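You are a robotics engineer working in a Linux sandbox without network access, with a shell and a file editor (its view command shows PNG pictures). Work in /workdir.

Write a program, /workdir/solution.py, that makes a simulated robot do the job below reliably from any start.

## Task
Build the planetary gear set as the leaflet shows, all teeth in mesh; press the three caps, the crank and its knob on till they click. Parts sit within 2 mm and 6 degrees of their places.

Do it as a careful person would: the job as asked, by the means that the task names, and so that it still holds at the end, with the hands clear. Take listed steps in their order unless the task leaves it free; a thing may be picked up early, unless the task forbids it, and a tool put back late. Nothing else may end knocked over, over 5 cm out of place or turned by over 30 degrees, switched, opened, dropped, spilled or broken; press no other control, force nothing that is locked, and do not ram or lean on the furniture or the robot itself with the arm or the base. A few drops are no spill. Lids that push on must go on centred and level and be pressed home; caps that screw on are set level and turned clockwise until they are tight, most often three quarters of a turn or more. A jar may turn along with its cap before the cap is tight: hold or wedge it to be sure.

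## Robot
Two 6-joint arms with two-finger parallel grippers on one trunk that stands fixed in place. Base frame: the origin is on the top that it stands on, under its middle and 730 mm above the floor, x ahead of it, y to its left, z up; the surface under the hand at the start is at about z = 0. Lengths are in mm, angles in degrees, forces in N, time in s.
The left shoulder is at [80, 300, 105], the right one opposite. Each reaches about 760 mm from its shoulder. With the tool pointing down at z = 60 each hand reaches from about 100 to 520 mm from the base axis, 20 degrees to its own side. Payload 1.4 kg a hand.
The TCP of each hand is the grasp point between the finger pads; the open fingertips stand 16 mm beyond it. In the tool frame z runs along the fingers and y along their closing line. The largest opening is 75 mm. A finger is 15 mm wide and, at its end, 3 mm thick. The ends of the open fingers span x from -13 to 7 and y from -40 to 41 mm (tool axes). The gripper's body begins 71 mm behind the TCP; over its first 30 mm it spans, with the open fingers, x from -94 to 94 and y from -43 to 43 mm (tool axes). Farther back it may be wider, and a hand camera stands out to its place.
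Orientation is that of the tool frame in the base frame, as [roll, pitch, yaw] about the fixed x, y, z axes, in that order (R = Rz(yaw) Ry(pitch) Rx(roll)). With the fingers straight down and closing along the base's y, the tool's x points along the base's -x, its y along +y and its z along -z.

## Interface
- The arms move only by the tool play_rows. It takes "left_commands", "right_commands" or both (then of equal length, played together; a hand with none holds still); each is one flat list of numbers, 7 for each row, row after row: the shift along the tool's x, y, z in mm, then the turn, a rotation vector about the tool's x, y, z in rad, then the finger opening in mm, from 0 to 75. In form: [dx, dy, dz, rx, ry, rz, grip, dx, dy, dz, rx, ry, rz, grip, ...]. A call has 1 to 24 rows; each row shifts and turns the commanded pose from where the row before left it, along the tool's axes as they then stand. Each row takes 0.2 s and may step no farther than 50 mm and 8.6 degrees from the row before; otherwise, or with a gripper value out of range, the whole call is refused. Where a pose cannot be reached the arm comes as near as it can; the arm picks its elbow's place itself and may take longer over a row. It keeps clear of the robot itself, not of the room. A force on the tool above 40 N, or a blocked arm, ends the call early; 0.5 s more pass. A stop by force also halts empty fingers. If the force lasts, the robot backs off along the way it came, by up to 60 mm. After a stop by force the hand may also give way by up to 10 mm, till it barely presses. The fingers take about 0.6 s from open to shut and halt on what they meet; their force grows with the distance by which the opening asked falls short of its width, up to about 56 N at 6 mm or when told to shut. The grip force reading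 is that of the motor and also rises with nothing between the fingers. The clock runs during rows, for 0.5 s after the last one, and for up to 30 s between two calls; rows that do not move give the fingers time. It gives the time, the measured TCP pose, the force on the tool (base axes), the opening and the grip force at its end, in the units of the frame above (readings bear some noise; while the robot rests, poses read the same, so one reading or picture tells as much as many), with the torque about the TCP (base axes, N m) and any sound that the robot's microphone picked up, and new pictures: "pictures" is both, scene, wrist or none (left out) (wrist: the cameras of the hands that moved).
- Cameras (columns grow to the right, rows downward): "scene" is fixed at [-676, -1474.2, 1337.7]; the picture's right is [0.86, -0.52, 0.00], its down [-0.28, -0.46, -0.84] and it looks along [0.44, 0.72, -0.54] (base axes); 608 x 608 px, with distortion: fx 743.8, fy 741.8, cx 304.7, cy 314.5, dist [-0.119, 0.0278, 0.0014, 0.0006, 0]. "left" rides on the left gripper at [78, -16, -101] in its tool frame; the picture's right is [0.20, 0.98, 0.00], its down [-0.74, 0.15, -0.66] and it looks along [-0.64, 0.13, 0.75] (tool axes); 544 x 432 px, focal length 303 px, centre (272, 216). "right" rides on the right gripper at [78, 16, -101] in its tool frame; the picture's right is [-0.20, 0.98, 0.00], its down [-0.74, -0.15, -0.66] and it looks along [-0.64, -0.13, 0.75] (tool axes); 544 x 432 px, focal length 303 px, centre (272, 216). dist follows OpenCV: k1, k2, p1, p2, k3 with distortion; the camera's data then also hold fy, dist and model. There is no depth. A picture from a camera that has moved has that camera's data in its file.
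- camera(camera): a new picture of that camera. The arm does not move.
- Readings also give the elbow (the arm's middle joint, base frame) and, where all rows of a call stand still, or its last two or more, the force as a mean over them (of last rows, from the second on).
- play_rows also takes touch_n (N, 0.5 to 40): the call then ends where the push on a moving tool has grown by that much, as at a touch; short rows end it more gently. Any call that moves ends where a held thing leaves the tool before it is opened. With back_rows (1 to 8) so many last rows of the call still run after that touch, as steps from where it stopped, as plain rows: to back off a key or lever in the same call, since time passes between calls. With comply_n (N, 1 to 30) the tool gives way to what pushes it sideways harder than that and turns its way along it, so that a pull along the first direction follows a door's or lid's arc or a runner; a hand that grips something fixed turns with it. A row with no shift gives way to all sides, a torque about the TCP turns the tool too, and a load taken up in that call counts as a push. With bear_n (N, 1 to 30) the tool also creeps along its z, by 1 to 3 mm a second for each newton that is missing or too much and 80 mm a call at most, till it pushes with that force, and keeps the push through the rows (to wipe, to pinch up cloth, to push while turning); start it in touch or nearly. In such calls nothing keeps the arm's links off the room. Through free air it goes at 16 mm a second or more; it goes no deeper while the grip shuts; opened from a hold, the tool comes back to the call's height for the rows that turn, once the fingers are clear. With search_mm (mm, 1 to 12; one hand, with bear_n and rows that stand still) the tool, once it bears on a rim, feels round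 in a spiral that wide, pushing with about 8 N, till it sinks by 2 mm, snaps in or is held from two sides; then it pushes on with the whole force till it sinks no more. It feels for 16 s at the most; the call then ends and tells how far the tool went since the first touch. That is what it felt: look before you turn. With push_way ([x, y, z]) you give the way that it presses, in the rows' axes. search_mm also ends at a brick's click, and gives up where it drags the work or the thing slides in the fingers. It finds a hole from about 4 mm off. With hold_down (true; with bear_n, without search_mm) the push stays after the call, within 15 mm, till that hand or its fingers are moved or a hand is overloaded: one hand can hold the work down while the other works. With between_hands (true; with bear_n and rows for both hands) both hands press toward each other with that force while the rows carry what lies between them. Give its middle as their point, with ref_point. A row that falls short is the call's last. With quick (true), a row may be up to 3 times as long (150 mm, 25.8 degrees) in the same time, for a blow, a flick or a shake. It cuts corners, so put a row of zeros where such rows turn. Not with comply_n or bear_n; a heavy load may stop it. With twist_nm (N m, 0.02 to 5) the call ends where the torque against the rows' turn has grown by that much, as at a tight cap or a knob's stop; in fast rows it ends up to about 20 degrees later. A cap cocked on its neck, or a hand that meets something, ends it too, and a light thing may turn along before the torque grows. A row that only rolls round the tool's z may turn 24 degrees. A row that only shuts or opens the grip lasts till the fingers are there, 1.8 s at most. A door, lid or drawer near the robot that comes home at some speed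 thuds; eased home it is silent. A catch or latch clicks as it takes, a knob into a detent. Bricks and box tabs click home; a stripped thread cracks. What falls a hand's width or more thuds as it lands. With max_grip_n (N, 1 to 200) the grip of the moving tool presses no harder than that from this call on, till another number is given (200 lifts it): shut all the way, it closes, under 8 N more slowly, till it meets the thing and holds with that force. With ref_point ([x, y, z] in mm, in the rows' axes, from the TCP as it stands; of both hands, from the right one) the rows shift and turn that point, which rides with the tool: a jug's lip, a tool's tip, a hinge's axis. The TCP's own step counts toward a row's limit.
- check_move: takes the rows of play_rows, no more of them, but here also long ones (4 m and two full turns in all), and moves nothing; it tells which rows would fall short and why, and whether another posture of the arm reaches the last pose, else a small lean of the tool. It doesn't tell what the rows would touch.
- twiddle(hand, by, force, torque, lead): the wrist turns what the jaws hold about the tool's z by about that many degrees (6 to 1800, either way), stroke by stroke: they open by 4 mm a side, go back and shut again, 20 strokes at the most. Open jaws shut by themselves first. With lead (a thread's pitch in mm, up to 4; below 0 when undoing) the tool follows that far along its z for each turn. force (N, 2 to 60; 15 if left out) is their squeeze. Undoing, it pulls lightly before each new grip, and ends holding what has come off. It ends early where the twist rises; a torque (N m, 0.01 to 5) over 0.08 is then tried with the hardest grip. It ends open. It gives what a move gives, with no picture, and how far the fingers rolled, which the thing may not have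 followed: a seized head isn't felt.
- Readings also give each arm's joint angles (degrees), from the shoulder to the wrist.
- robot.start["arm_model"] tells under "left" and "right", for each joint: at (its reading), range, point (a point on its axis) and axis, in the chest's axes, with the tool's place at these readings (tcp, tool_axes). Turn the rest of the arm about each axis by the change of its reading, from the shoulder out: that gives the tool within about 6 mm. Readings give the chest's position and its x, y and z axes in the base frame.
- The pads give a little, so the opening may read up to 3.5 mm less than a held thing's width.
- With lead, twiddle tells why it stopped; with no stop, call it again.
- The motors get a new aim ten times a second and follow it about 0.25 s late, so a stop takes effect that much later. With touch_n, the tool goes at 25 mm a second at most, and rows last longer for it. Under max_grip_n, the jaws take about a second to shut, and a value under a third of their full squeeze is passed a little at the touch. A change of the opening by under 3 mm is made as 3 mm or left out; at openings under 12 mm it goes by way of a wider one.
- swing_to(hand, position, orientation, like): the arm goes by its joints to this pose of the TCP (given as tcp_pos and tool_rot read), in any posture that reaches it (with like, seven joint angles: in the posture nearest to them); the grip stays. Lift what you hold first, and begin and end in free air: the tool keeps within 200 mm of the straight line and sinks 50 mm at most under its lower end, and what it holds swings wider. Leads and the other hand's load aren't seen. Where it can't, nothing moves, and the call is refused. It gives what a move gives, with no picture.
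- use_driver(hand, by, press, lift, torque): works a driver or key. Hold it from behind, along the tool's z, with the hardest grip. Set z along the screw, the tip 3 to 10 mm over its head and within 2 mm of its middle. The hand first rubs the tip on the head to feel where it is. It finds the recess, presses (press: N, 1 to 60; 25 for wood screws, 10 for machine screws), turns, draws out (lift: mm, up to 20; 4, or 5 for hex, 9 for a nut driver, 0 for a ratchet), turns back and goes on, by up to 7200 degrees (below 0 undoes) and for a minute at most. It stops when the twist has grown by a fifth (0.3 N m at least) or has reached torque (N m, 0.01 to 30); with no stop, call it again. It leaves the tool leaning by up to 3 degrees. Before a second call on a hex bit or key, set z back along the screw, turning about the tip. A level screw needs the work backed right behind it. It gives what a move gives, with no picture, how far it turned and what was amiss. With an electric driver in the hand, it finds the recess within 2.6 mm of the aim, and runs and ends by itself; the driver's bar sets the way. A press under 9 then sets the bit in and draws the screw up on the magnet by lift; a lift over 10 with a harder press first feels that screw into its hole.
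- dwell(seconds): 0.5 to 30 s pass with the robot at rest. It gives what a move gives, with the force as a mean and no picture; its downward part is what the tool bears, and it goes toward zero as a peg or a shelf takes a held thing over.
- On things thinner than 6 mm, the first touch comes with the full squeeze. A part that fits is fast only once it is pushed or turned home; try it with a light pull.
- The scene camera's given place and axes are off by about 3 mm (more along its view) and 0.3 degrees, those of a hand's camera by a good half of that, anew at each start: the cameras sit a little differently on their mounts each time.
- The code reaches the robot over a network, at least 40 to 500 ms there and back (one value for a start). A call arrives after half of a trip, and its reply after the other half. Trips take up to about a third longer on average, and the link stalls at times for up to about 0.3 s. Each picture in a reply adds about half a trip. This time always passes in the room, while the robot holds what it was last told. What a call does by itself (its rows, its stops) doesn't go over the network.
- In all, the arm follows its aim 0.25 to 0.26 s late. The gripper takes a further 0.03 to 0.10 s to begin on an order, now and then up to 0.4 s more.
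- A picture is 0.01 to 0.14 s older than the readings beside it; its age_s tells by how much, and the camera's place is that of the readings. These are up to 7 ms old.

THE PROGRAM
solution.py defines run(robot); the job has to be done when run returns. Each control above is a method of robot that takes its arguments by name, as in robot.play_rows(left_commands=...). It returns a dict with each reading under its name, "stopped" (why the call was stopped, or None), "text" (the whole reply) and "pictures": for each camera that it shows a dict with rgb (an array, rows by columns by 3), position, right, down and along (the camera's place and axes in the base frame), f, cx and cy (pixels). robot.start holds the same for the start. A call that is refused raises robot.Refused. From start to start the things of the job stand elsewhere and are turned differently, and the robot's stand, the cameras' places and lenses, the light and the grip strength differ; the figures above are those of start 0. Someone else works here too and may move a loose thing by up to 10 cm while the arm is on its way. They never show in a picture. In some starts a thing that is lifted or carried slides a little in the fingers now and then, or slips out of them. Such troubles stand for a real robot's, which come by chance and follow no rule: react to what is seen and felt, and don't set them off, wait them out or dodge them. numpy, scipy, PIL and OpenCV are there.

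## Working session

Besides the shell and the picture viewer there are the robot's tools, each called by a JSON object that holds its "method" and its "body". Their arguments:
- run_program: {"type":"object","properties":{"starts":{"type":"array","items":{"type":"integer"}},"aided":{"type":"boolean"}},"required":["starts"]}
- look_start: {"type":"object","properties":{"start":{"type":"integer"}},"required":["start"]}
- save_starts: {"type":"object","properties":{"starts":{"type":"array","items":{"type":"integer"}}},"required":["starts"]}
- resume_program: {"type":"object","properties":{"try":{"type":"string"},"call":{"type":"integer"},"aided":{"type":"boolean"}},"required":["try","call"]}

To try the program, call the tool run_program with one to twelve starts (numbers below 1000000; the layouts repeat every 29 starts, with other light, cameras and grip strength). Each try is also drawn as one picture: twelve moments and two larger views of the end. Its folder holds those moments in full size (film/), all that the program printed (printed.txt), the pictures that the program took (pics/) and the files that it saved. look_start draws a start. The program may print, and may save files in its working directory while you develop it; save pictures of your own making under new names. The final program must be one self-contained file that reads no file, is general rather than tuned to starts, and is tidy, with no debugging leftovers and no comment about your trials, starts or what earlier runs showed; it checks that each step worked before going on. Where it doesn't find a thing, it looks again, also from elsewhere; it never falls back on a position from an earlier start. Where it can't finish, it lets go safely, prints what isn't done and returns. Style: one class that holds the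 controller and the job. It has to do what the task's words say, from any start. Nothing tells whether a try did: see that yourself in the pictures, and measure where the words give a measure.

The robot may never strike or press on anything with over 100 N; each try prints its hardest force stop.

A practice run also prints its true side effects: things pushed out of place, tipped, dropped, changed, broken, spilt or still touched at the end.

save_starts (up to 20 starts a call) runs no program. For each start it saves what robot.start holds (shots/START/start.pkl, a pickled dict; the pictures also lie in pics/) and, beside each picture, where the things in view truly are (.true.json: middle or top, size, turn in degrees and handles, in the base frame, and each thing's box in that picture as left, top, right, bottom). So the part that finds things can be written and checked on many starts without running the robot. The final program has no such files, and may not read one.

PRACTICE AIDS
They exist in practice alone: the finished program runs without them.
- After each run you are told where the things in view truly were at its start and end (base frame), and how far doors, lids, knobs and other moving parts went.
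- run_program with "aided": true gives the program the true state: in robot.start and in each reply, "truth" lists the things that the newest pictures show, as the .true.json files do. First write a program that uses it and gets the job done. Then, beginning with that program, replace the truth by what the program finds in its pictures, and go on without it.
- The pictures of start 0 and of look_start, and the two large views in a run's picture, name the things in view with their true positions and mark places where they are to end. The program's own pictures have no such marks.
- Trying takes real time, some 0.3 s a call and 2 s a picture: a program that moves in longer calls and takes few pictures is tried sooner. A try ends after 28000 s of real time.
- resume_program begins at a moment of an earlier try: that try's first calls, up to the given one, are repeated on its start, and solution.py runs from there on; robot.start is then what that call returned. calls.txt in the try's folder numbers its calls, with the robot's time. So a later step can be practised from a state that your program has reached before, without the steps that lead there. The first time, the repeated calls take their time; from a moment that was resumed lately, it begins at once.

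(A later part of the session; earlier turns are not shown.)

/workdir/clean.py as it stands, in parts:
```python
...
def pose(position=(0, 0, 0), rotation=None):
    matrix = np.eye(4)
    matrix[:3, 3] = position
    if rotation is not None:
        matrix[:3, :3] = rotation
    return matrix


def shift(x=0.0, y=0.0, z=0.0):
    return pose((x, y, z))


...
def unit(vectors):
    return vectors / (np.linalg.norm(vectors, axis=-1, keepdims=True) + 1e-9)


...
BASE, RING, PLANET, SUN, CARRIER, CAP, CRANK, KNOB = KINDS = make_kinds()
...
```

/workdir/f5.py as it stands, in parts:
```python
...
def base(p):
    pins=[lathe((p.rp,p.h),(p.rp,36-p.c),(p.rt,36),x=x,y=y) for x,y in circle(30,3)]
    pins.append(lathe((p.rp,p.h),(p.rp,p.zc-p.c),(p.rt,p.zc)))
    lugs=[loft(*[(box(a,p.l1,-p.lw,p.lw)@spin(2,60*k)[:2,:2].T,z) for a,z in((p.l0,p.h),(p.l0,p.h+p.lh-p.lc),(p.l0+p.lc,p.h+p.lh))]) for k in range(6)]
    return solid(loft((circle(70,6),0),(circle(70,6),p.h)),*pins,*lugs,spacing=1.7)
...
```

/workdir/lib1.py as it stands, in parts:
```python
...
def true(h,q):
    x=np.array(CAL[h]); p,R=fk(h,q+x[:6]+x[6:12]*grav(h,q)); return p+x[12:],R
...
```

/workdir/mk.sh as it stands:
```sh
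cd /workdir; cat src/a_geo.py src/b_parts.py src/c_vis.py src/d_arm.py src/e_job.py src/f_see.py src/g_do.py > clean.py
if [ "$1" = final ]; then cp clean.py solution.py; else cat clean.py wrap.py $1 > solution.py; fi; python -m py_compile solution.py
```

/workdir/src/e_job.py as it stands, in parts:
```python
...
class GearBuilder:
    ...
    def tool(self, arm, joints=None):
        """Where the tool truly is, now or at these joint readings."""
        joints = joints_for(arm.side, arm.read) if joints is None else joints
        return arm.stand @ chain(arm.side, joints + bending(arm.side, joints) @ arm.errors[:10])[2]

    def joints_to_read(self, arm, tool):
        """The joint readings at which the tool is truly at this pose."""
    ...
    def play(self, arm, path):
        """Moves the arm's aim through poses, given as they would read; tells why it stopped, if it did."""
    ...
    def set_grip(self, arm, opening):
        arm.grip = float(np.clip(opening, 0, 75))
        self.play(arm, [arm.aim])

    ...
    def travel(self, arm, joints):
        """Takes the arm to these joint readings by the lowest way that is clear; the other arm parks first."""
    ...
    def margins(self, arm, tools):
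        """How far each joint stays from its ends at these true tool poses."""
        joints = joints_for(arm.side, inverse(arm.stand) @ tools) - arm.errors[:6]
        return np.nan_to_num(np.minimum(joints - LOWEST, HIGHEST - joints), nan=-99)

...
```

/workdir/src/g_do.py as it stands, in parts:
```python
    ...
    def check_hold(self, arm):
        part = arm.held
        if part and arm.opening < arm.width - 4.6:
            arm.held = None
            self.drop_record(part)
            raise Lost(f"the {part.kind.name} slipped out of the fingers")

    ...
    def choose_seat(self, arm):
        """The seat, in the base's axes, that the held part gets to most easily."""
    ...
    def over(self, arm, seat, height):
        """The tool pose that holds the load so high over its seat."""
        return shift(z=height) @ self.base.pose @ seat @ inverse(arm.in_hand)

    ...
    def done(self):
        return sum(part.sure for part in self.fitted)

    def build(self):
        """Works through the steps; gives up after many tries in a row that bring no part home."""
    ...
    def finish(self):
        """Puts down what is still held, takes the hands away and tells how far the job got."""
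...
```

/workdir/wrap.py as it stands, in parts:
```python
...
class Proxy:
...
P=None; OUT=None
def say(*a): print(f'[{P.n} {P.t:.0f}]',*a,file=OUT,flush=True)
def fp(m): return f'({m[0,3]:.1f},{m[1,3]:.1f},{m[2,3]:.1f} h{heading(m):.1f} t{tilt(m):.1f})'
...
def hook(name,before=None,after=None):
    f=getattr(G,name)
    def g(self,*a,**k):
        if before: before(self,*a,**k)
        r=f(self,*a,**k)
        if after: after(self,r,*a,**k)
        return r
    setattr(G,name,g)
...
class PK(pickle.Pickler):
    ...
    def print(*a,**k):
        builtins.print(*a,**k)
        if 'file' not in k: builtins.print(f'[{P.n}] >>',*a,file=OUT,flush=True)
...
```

```bash
cd /workdir && grep -E "^\[(892|89[3-9]|9[0-9][0-9]) " runs/033_start75/dev.txt | grep -v -E "\]   (load|set|find|mat) " | cut -c1-260 | head -20; python - <<'E'
import pickle,numpy as np
L=pickle.load(open('/workdir/runs/033_start75/log.pkl','rb'))
for n in range(748,762):
    r=L[n]
    print(n,r['_name'],r.get('left_tcp_pos'),r.get('left_tool_rot'),r.get('left_wrist_force'),r.get('left_moment'),r.get('left_joint angles'),len(r['_args'].get('left_commands',[]))//7)
E
cat k14.py
```

```text
[892 1456]       [] 14 z 73.6 F [0.4, -0.4, 0.7] o 13.7 stopped in row 14 (left hand): the arm was blocked; the commanded pose is now the measured one stopped in row 14 (left hand): the arm was blocked; the commanded pose is now the measured one
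[892 1456]   press 28 F None peak [ 1.1  0.4 -2.1] after [ 0.8  0.1  1.9  1.  -1.1  0.1] 
[898 1474] OVERSEE left (438,67,95 yaw75 pitch-10)
[900 1475] SEAT crank knob 2.0 False
[900 1475] PRESS_ON crank knob 2.0208985900988643
[913 1500]   press 28 F [0.09, -1.54, 25.86] peak [ -7.6   1.2 -12.4] after [-3.9  0.  -0.3  0.   0.9 -0.4] 
[916 1503] SEAT crank knob 0.3 False
[916 1503] PRESS_ON crank knob 0.3269344640940199
[927 1526]       [] 17 z 95.7 F [-1.0, 0.6, 2.5] o 0.0 stopped in row 17 (left hand): the arm was blocked (hand on something outside); the commanded pose is now the measured one heard: snap | stopped in row 17 (left hand): the arm was blocked (hand on somethin
[927 1526]   press 35 F None peak [-0.6  2.   0.9] after [-3.9 -7.1 -2.3 -0.3 -0.3 -1.1] SNAP
[931 1530] SEAT crank knob None True
[932 1533] OVERSEE left (438,76,90 yaw75 pitch-8)
[934 1534] SEAT crank knob 1.2 True
[936 1538] TURN 30.0
[952 1565]   train 27.3 -> error 2.5
[955 1569]   train 3.2 -> error -0.7
[959 1574]   turned -0.7
[963 1585] END cpu 150 rss 297
748 dwell [187.8, -21.9, 27.1] [-175.5, 32.0, 139.4] [-1.4, 0.9, 2.0] [0.05, -0.03, -0.01] [70.7, 2.9, 0.0, 127.7, 19.1, 101.4, 25.7] 0
749 camera None None None None None 0
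750 play_rows [189.1, -21.8, 27.3] [-176.1, 32.5, 134.3] [-1.8, 0.3, 2.0] [0.06, -0.03, 0.12] [69.9, 2.5, 0.0, 128.4, 17.6, 99.1, 20.5] 2
751 play_rows [189.6, -22.5, 27.2] [-176.0, 32.7, 134.4] [-0.9, -0.9, -0.1] [-0.02, 0.03, 0.03] [70.0, 2.4, 0.0, 128.5, 17.3, 99.2, 20.6] 1
752 play_rows [189.9, -20.8, 69.0] [-176.3, 32.3, 134.2] [0.0, 0.2, -1.1] [-0.04, -0.01, -0.01] [69.8, -1.1, 0.0, 121.7, 28.1, 99.1, 20.4] 6
753 dwell [190.0, -20.8, 69.0] [-176.3, 32.3, 134.2] [0.0, -0.4, -0.1] [0.01, 0.02, -0.01] [69.8, -1.1, 0.0, 121.7, 28.1, 99.1, 20.4] 0
754 camera None None None None None 0
755 play_rows [383.7, 5.6, 87.7] [150.8, -34.0, 74.7] [-2.8, 6.2, -1.7] [-0.05, 0.01, -0.02] [61.0, 41.5, 0.0, 72.6, 66.6, 133.6, -53.1] 24
756 play_rows [432.1, 2.9, 89.6] [177.6, -54.8, 42.2] [-2.4, 2.8, -0.2] [-0.03, 0.0, 0.01] [58.2, 54.4, 0.0, 57.8, 78.3, 144.2, -75.5] 10
757 dwell [432.1, 2.9, 89.7] [177.5, -54.8, 42.2] [-0.3, 2.2, 0.2] [-0.02, 0.03, -0.01] [58.2, 54.3, 0.0, 57.8, 78.3, 144.2, -75.5] 0
758 camera None None None None None 0
759 play_rows [430.5, 3.6, 88.3] [177.1, -55.2, 46.3] [2.1, -7.5, 0.0] [-0.04, 0.03, 0.04] [58.2, 59.5, 0.0, 48.9, 86.9, 143.8, -69.2] 2
760 play_rows [430.8, 3.2, 91.8] [176.5, -55.1, 46.7] [2.8, -7.6, -0.7] [-0.05, 0.01, 0.04] [58.2, 59.1, 0.0, 48.7, 86.9, 143.8, -69.4] 1
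761 play_rows [423.9, 5.4, 87.7] [178.5, -55.7, 33.5] [1.7, -1.9, 0.4] [-0.02, 0.11, 0.03] [59.2, 44.1, 0.0, 77.0, 60.3, 145.7, -87.2] 16
"true commanded pose vs reading in joint space"
from dbg import *
np.set_printoptions(precision=1,suppress=True,floatmode='fixed')
def track(run,h):
    L=pickle.load(open(rundir(run)+'/log.pkl','rb'))
    rd=lambda e:pose(e[h+'_tcp_pos'],Rotation.from_euler('xyz',e[h+'_tool_rot'],degrees=True).as_matrix())
    c=rd(L[0])
    for i,e in enumerate(L):
        if e.get('_name')=='play_rows' and h+'_commands' in e['_args']:
            R=np.reshape(e['_args'][h+'_commands'],(-1,7))
            for r in R: c=c@pose(r[:3],turn(np.degrees(r[3:6])))
            if e['stopped'] or 'out of reach' in e['text']: c=rd(e)
            yield i,len(R),c,rd(e),e
if __name__=='__main__':
    run,h,a,b=sys.argv[1:5]; s=SIDES[h]
    for i,n,c,r,e in track(run,h):
        if int(a)<=i<=int(b): print(i,n,'cmd',joints_for(s,c),'read-cmd',joints_for(s,r)-joints_for(s,c),offset(r,c)[:3],e[h+'_wrist_force'])
```

```bash
cd /workdir && python k14.py 33.75 left 752 764; python k14.py 31.65 left 736 746;  python k14.py 31.65 right 736 746; python k14.py 33.75 left 886 895; python k14.py 33.75 left 922 930
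```

```text
752 6 cmd [ 69.5  -1.5 121.6  28.2  99.1  20.0] read-cmd [ 0.3  0.4  0.1 -0.1  0.0  0.3] [-2.1 -0.3 -2.6] [0.0, 0.2, -1.1]
755 24 cmd [ 60.6  41.6  72.7  66.6 134.2 -53.3] read-cmd [ 0.3 -0.2  0.0 -0.0 -0.6  0.2] [-2.7 -2.4 -0.3] [-2.8, 6.2, -1.7]
756 10 cmd [ 57.9  54.7  57.7  78.4 144.9 -75.7] read-cmd [ 0.3 -0.3 -0.0  0.0 -0.7  0.2] [-2.3 -1.9  0.0] [-2.4, 2.8, -0.2]
759 2 cmd [ 58.2  59.5  48.9  86.9 143.8 -69.3] read-cmd [0.0 0.0 0.0 0.0 0.0 0.0] [0.0 0.0 0.0] [2.1, -7.5, 0.0]
760 1 cmd [ 58.2  59.3  47.5  88.5 143.8 -69.3] read-cmd [ 0.0 -0.1  1.2 -1.5  0.0 -0.1] [ 0.2 -0.5 -4.5] [2.8, -7.6, -0.7]
761 16 cmd [ 59.3  43.9  76.9  59.5 145.8 -87.3] read-cmd [-0.1  0.3  0.1  0.7 -0.1 -0.0] [-0.8  2.3 -2.7] [1.7, -1.9, 0.4]
764 3 cmd [ 58.9  54.1  58.7  76.8 144.8 -73.9] read-cmd [ 0.2 -0.3  0.3  0.5  0.0 -0.5] [-1.7  0.2  1.5] [-2.0, 7.9, -0.4]
736 1 cmd [-9.4 50.8 70.1 86.5 33.1 56.6] read-cmd [ 0.2  0.7 -0.7  0.0 -0.5  0.1] [ 2.6 -1.2 -1.0] [5.6, 1.4, -0.7]
737 1 cmd [-9.3 51.0 69.9 86.6 33.1 56.7] read-cmd [ 0.4  0.5 -0.5 -0.2 -0.4  0.1] [ 1.9 -2.6 -1.3] [4.4, 1.7, 0.2]
738 1 cmd [-9.4 51.0 69.8 86.7 33.1 56.7] read-cmd [ 0.4  0.6 -0.8  0.3 -0.4 -0.3] [ 1.5 -2.5 -0.4] [3.0, 2.4, -0.9]
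741 2 cmd [-8.3 57.7 58.2 98.1 35.2 49.0] read-cmd [ -0.8  -6.0  10.5 -10.6  -2.3   6.9] [ 0.6  0.9 -1.1] [2.5, 0.6, -0.9]
742 1 cmd [-8.9 51.9 68.3 87.8 33.3 55.8] read-cmd [0.0 0.0 0.0 0.0 0.0 0.0] [0.0 0.0 0.0] [-4.8, -2.2, -0.2]
743 1 cmd [-8.9 51.4 67.5 89.1 33.3 55.8] read-cmd [ 0.0  0.1  1.0 -1.2 -0.0  0.4] [-0.5 -0.4 -5.3] [0.8, 0.7, -1.5]
744 24 cmd [ 2.5 28.9 80.1 83.2 84.3 24.0] read-cmd [ 0.1 -0.4  0.6 -0.6 -0.2  0.0] [-0.2 -1.0 -0.6] [2.3, 0.0, 0.4]
745 24 cmd [ 35.4  45.6  74.6  82.2 141.8 -69.4] read-cmd [ 0.1 -0.2  0.0 -0.0 -0.3 -0.2] [-0.4 -0.7  0.5] [4.4, -3.1, -0.3]
746 3 cmd [ 37.7  46.8  74.2  82.1 145.9 -76.1] read-cmd [-0.1 -0.1  0.2 -0.1 -0.3  0.2] [-0.8  0.7 -0.6] [-1.5, 2.3, 0.3]
886 2 cmd [  58.7   32.5  102.6   22.0  143.2 -112.8] read-cmd [ 0.2 -0.4 -0.1  1.3  0.1  0.4] [-2.2  1.1  2.1] [0.6, 0.3, 0.0]
887 2 cmd [  58.6   32.8  102.8   21.5  143.2 -112.9] read-cmd [ 0.1 -0.4 -0.0  0.9  0.0  0.3] [-1.3  1.1  1.8] [-2.7, 4.1, 1.1]
888 1 cmd [  58.6   32.7  102.8   21.4  143.2 -112.8] read-cmd [ 0.1 -0.3  0.0  1.0 -0.0  0.1] [-1.7  1.0  0.6] [-0.7, 1.5, 0.2]
889 11 cmd [  58.6   39.2  106.9   30.3  124.4 -112.5] read-cmd [ 0.5 -6.2 -3.6 -7.8 16.4 -0.9] [ 43.6 -26.8 106.5] [-0.1, -2.4, 19.3]
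890 5 cmd [  58.7   33.8  103.7   23.1  139.5 -112.8] read-cmd [ 0.2 -1.0 -1.4 -0.0  3.2  0.4] [ 4.3 -2.8 22.5] [-1.5, 2.3, 3.5]
891 1 cmd [  58.8   32.9  102.3   22.0  142.7 -112.6] read-cmd [ 0.4 -0.1 -0.2  1.5  0.7  0.5] [-2.7  0.9  1.8] [-1.7, 5.3, 0.7]
892 14 cmd [  59.3   33.2  102.0   23.1  144.8 -112.7] read-cmd [0.0 0.0 0.0 0.0 0.0 0.0] [0.0 0.0 0.0] [0.4, -0.4, 0.7]
893 1 cmd [  59.3   33.2  102.0   23.1  144.8 -112.7] read-cmd [ 0.2  0.3 -0.1  0.5 -2.1  0.4] [-2.4 -3.0 -7.9] [-0.4, -0.5, 2.6]
894 4 cmd [  59.3   30.4   99.5   28.7  143.8 -112.6] read-cmd [-0.1  1.6  0.3  0.7 -4.1 -0.2] [ -3.8  -2.6 -24.6] [0.4, 0.0, -0.1]
895 3 cmd [  59.5   28.7   98.9   29.1  146.4 -112.3] read-cmd [-0.2  1.5  0.3  0.7 -4.7 -0.4] [ -2.0  -3.6 -25.2] [0.1, -1.6, -0.5]
922 1 cmd [ 30.0  34.6  62.4  72.9  81.7 106.4] read-cmd [-0.4  5.2 -2.5  2.1 -2.7 -1.5] [ -2.1  -4.4 -26.3] [-3.2, 1.5, -1.9]
925 1 cmd [ 30.1  34.5  62.9  72.4  81.8 106.2] read-cmd [-0.4  5.1 -2.6  2.0 -2.8 -1.5] [ -1.6  -4.4 -24.9] [-0.5, -0.2, 0.3]
926 4 cmd [ 30.1  34.5  64.7  70.7  81.7 106.3] read-cmd [-0.4  4.6 -3.3  2.3 -3.1 -1.6] [ -1.3  -6.1 -17.9] [1.9, -1.6, 2.3]
927 17 cmd [ 30.6  39.1  62.1  71.9  78.5 104.5] read-cmd [0.0 0.0 0.0 0.0 0.0 0.0] [0.0 0.0 0.0] [-1.0, 0.6, 2.5]
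928 2 cmd [ 30.6  39.3  59.4  74.4  78.5 104.5] read-cmd [ 0.0  0.5  1.1  0.3  1.1 -0.0] [ -3.3   5.0 -11.3] [-2.9, 1.4, 0.2]
929 2 cmd [ 30.6  38.8  58.5  74.1  77.5 104.5] read-cmd [ 0.1  1.4  0.4  1.5  1.9 -0.2] [ -3.6   7.7 -16.4] [0.1, -0.2, -1.4]
```

```bash
cd /workdir && cat pic.py; ls runs/033_start75 | head -8; ls runs/033_start75/pics | head -30 | tr '\n' ' '; ls shots | tr '\n' ' '; python - <<'E'
import json,glob
f=sorted(glob.glob('/workdir/shots/3/pics/*scene*.true.json'))[0]
d=json.load(open(f)); 
for t in (d if isinstance(d,list) else d.get('things',d)): print(str(t)[:230])
E
```

```text
"pic.py run cols scale call[:x0,y0,x1,y1]..."
import sys,glob,os,cv2,numpy as np
def pics(run):
    calls=[int(l.split()[0]) for l in open(run+'/calls.txt') if 'camera' in l]
    files=sorted((f for f in glob.glob(run+'/pics/*.png') if not os.path.basename(f).startswith('000')),key=lambda f:int(os.path.basename(f).split('_')[0]))
    return dict(zip(calls[len(calls)-len(files):],files))
def rundir(s): return s if '/' in s else glob.glob('/workdir/runs/%03d_start%s'%(int(s.split('.')[0]),s.split('.')[1]))[0]
if __name__=='__main__':
    cols,sc=int(sys.argv[1]),float(sys.argv[2]); ims=[]
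    for a in sys.argv[3:]:
        if '.' in a: P=pics(rundir(a)); continue
        n,*c=a.split(':'); n=max(k for k in P if k<=int(n)); im=cv2.imread(P[n])
        x0,y0,x1,y1=map(int,c[0].split(',')) if c and c[0] else (172,70,372,270) if c else (0,0,544,340)
        im=im[y0:y1,x0:x1][::-1,::-1]; im=(255*(im/255.)**.8).astype('u1')
        im=cv2.resize(im,None,fx=sc,fy=sc,interpolation=cv2.INTER_CUBIC if sc>=1 else cv2.INTER_AREA); cv2.putText(im,str(n),(3,14),0,0.5,(255,0,255),1); ims.append(im)
    H=max(i.shape[0] for i in ims);W=max(i.shape[1] for i in ims)
    ims=[np.pad(i,((0,H-i.shape[0]),(0,W-i.shape[1]),(0,0))) for i in ims]
    while len(ims)%cols: ims.append(ims[0]*0)
    cv2.imwrite('/workdir/v/a.png',np.vstack([np.hstack(ims[i:i+cols]) for i in range(0,len(ims),cols)]))
calls.txt
dev.txt
film
film.png
log.pkl
look1.pkl
look10.pkl
look100.pkl
000_left.json 000_left.png 000_right.json 000_right.png 000_scene.json 000_scene.png 003_left.json 003_left.png 007_left.json 007_left.png 011_left.json 011_left.png 015_left.json 015_left.png 019_left.json 019_left.png 023_left.json 023_left.png 027_left.json 027_left.png 031_left.json 031_left.png 035_left.json 035_left.png 038_right.json 038_right.png 042_right.json 042_right.png 046_right.json 046_right.png 0 1 10 11 12 13 14 15 16 17 18 19 2 20 21 22 23 24 25 26 27 28 3 4 5 6 7 8 9 {'name': 'gear base', 'centre': [401.0, 70.0, 18.0], 'size': [121.0, 140.0, 36.0], 'yaw': -81.0, 'tilt': 0, 'foot_top_z': [0.0, 36.0], 'box': [204, 263, 293, 351]}
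{'name': 'ring gear', 'centre': [433.0, 229.0, 6.0], 'size': [112.0, 112.0, 11.0], 'yaw': -87.0, 'tilt': 0, 'foot_top_z': [0.0, 11.0], 'box': [122, 225, 196, 294]}
{'name': 'planet gear', 'centre': [333.0, -41.0, 6.0], 'size': [34.0, 34.0, 12.0], 'yaw': -138.0, 'tilt': 0, 'foot_top_z': [0.0, 12.0], 'box': [296, 357, 320, 382]}
{'name': 'planet gear', 'centre': [398.0, -196.0, 6.0], 'size': [34.0, 34.0, 12.0], 'yaw': 162.0, 'tilt': 0, 'foot_top_z': [0.0, 12.0], 'box': [411, 346, 435, 371]}
{'name': 'planet gear', 'centre': [335.0, -111.0, 6.0], 'size': [34.0, 34.0, 12.0], 'yaw': -157.0, 'tilt': 0, 'foot_top_z': [0.0, 12.0], 'box': [343, 369, 367, 395]}
{'name': 'sun gear', 'centre': [185.0, -93.0, 21.0], 'size': [34.0, 34.0, 41.0], 'yaw': 114.0, 'tilt': 0, 'foot_top_z': [0.0, 41.0], 'box': [299, 467, 324, 493]}
{'name': 'planet carrier', 'centre': [418.0, -69.0, 4.0], 'size': [70.0, 62.0, 8.0], 'yaw': 126.0, 'tilt': 0, 'foot_top_z': [0.0, 8.0], 'box': [315, 298, 360, 342]}
{'name': 'pin cap', 'centre': [295.0, -214.0, 6.0], 'size': [14.0, 14.0, 12.0], 'yaw': -144.0, 'tilt': 0, 'foot_top_z': [0.0, 12.0], 'box': [413, 423, 423, 435]}
{'name': 'pin cap', 'centre': [476.0, -154.0, 6.0], 'size': [14.0, 14.0, 12.0], 'yaw': -86.0, 'tilt': 0, 'foot_top_z': [0.0, 12.0], 'box': [403, 298, 413, 309]}
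{'name': 'pin cap', 'centre': [390.0, -142.0, 6.0], 'size': [14.0, 14.0, 12.0], 'yaw': 164.0, 'tilt': 0, 'foot_top_z': [0.0, 12.0], 'box': [381, 348, 390, 359]}
{'name': 'crank arm', 'centre': [258.0, -121.0, 9.0], 'size': [56.0, 20.0, 18.0], 'yaw': 113.0, 'tilt': 0, 'foot_top_z': [0.0, 18.0], 'box': [326, 426, 366, 443]}
{'name': 'crank knob', 'centre': [277.0, 123.0, 7.0], 'size': [15.0, 15.0, 20.0], 'yaw': 152.0, 'tilt': 90, 'foot_top_z': [0.0, 15.0], 'box': [178, 365, 194, 380]}
{'name': 'vise head', 'centre': [390.0, -305.0, 23.0], 'size': [38.0, 22.0, 46.0], 'yaw': -98.0, 'tilt': 0, 'foot_top_z': [0.0, 46.0], 'box': [484, 368, 514, 396]}
{'name': 'square stem', 'centre': [485.0, -330.0, 60.0], 'size': [10.0, 10.0, 112.0], 'yaw': -90.0, 'tilt': 0, 'foot_top_z': [4.0, 116.0]}
{'name': 'brass sleeve', 'centre': [400.0, -375.0, 18.0], 'size': [22.0, 22.0, 36.0], 'yaw': -82.0, 'tilt': 0, 'foot_top_z': [0.0, 36.0], 'box': [536, 380, 548, 399]}
{'name': 'rotary crank', 'centre': [317.0, -319.0, 12.0], 'size': [48.0, 20.0, 24.0], 'yaw': -80.0, 'tilt': 0, 'foot_top_z': [0.0, 24.0], 'box': [476, 426, 509, 443]}
```

```bash
cd /workdir && python - <<'E'
import cv2,numpy as np,glob
ims=[]
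for s in (3,9,17,26):
    f=sorted(glob.glob(f'shots/{s}/pics/*scene*.png'))[0]
    im=cv2.imread(f); ims.append(cv2.resize(im[40:340,100:560],None,fx=1.1,fy=1.1,interpolation=cv2.INTER_CUBIC))
cv2.imwrite('v/a.png',np.vstack([np.hstack(ims[:2]),np.hstack(ims[2:])]))
E
```

```text
(no output)
```

View /workdir/v/a.png

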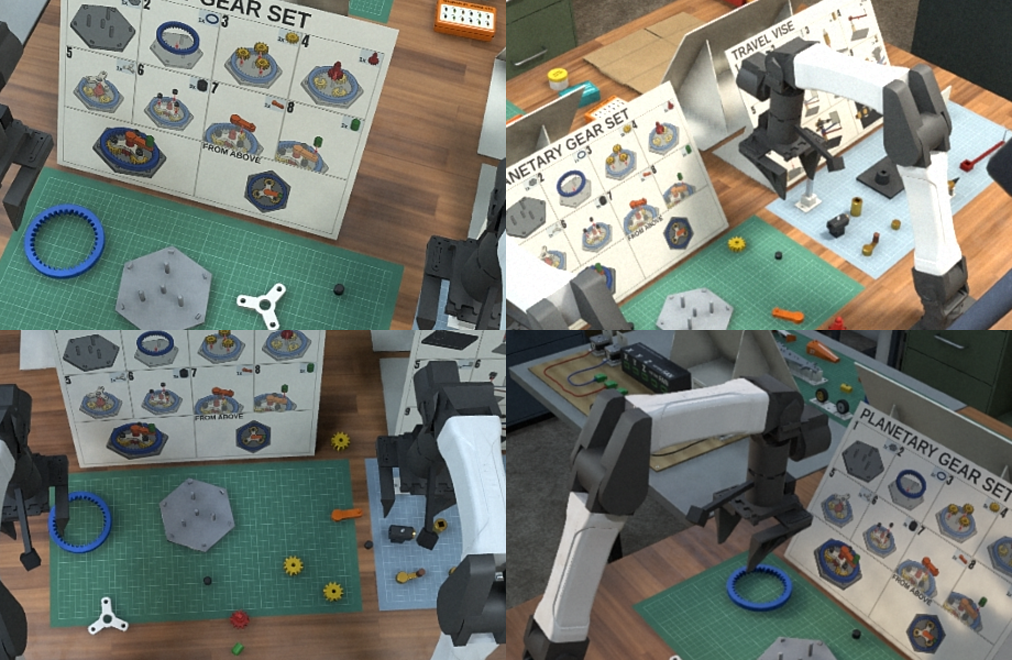

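```bash
cd /workdir && python - <<'E'
import pickle,numpy as np
for run,n0 in (('030_start58',75),('031_start61',75),('033_start75',78)):
    L=pickle.load(open(f'/workdir/runs/{run}/log.pkl','rb'))
    h='left' if 'left_commands' in L[n0]['_args'] else 'right'
    print(run,h)
    for n in range(n0-4,n0+1):
        r=L[n]
        print(' ',n,r['_name'],r.get('clock'),r.get(h+'_tcp_pos'),r.get(h+'_opening'),r.get(h+'_grip_force'),len(r['_args'].get(h+'_commands',[]))//7,(r.get('stopped') or '')[:110])
E
grep -c SLID runs/03[1-3]*/dev.txt | grep -v ":0"
```

```text
runs/031_start53/dev.txt:1
runs/031_start58/dev.txt:1
runs/031_start60/dev.txt:1
runs/031_start61/dev.txt:2
runs/032_start67/dev.txt:1
runs/032_start68/dev.txt:1
runs/032_start69/dev.txt:1
runs/033_start76/dev.txt:1
runs/033_start77/dev.txt:1Traceback (most recent call last):
  File "<stdin>", line 3, in <module>
FileNotFoundError: [Errno 2] No such file or directory: '/workdir/runs/030_start58/log.pkl'
```

```bash
cd /workdir && python - <<'E'
import pickle,numpy as np
for run,n0 in (('031_start61',75),('033_start75',78)):
    L=pickle.load(open(f'/workdir/runs/{run}/log.pkl','rb'))
    h='left' if 'left_commands' in L[n0]['_args'] else 'right'
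    print(run,h)
    for n in range(n0-4,n0+1):
        r=L[n]
        print(' ',n,r['_name'],r.get('clock'),r.get(h+'_tcp_pos'),r.get(h+'_opening'),r.get(h+'_grip_force'),len(r['_args'].get(h+'_commands',[]))//7,(r.get('stopped') or '')[:110])
E
for f in runs/03[1-3]*/dev.txt; do awk -v f=$f '/PLAN/{p=$4" "$5} /SLID/{print f,p,$0}' $f; done | cut -c6-170
```

```text
031_start61 left
  71 play_rows 149.8 [480.5, 236.5, 18.1] 12.2 56.0 1 
  72 play_rows 151.9 [480.4, 236.8, 58.4] 12.2 56.4 6 
  73 dwell 153.3 [480.4, 236.8, 58.3] 12.2 55.7 0 
  74 camera None None None None 0 
  75 play_rows 157.8 [448.0, 139.0, 67.8] 0.0 40.5 15 stopped in row 11 (left hand): the held thing left the tool; the commanded pose is now the measured one
033_start75 left
  74 play_rows 137.8 [494.6, 254.0, 23.5] 11.7 58.0 1 
  75 play_rows 139.9 [494.0, 253.7, 64.5] 11.7 58.4 6 
  76 dwell 141.3 [494.2, 254.0, 64.7] 11.7 58.7 0 
  77 camera None None None None 0 
  78 play_rows 146.3 [453.0, 195.5, 65.4] 0.0 44.7 24 stopped in row 15 (left hand): the held thing left the tool; the commanded pose is now the measured one
031_start53/dev.txt ring gear [73 127]   load [ 0.28  0.18 -0.35 -0.26  0.13 -5.36] 0.96/432 SLID 
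031_start58/dev.txt ring gear [77 127]   load [-0.75  0.07 -0.55  0.45  0.08  4.38] 0.95/351 SLID 
031_start60/dev.txt ring gear [70 126]   load [ 0.07  0.12 -1.03  0.75  0.31  4.37] 0.93/349 SLID 
031_start61/dev.txt ring gear [156 330]   load [-0.24  0.23 -5.27  0.99 -5.22 -4.77] 0.90/414 SLID 
031_start61/dev.txt ring gear [307 546]   load [-0.28  0.11 -0.13  0.44  0.11  3.98] 0.96/354 SLID 
032_start67/dev.txt ring gear [73 123]   load [-0.42  0.06 -0.39  0.32 -0.04  4.04] 0.92/341 SLID 
032_start68/dev.txt ring gear [71 133]   load [-0.54  0.11 -0.22 -0.04  0.21 -4.44] 0.95/425 SLID 
032_start69/dev.txt ring gear [78 125]   load [ 0.26  0.18 -0.02  0.38 -0.2   4.23] 0.94/349 SLID 
033_start76/dev.txt ring gear [71 117]   load [ 0.07  0.13 -0.17 -0.14  0.23 -4.43] 0.93/406 SLID 
033_start77/dev.txt ring gear [71 141]   load [-0.04  0.13 -0.97 -0.53  0.27 -3.94] 0.96/437 SLID 
```

```bash
cd /workdir && cp -r src src_033 && cat > x_drop.py <<'E'

# ---- dev: drop a part on purpose, to practise the recovery
import fcntl
CASES=[(RING,d,50) for d in (25,40,52,64,74,84,94,108)]
UNTIL=1
with open('/tmp/dropcount','a+') as f:
    fcntl.flock(f,fcntl.LOCK_EX); f.seek(0); CASE=CASES[len(f.read())%len(CASES)]; f.write('x')
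def b_line(s,arm):
    kind,d,h=CASE
    if arm.held.kind is kind and not getattr(s,'_dropped',0):
        s._dropped=1
        here=(s.tool(arm)@arm.in_hand)[:3,3]; to=s.base.pose[:3,3]+unit((here-s.base.pose[:3,3])*[1,1,0])*d
        goal=shift(to[0]-here[0],to[1]-here[1],h-here[2])@s.tool(arm)
        if s.margins(arm,goal).min()<1:
            seat=s.choose_seat(arm); goal=s.over(arm,seat,0); at=(goal@arm.in_hand)[:3,3]; goal=shift(to[0]-at[0],to[1]-at[1],h-at[2])@goal
        s.travel(arm,s.joints_to_read(arm,goal))
        say('DROP',kind.name,d,h,fp(s.tool(arm)@arm.in_hand)); print('DROP',kind.name,d)
        s.set_grip(arm,arm.width+14); s.play(arm,[arm.aim]*3); s.set_grip(arm,0); s.check_hold(arm)
hook('line_up',b_line)
class Enough(BaseException): pass
def b_next(s):
    if getattr(s,'_dropped',0) and s.done()>=(UNTIL or len(s.fitted)+1) or P.n>LIMIT: raise Enough
hook('next_step',b_next)
LIMIT=420
def main(g):
    try: g.build()
    except Enough: print('ENOUGH',g.done())
    g.finish()
E
rm -f /tmp/dropcount; sh mk.sh x_drop.py
```

```text
(no output)
```

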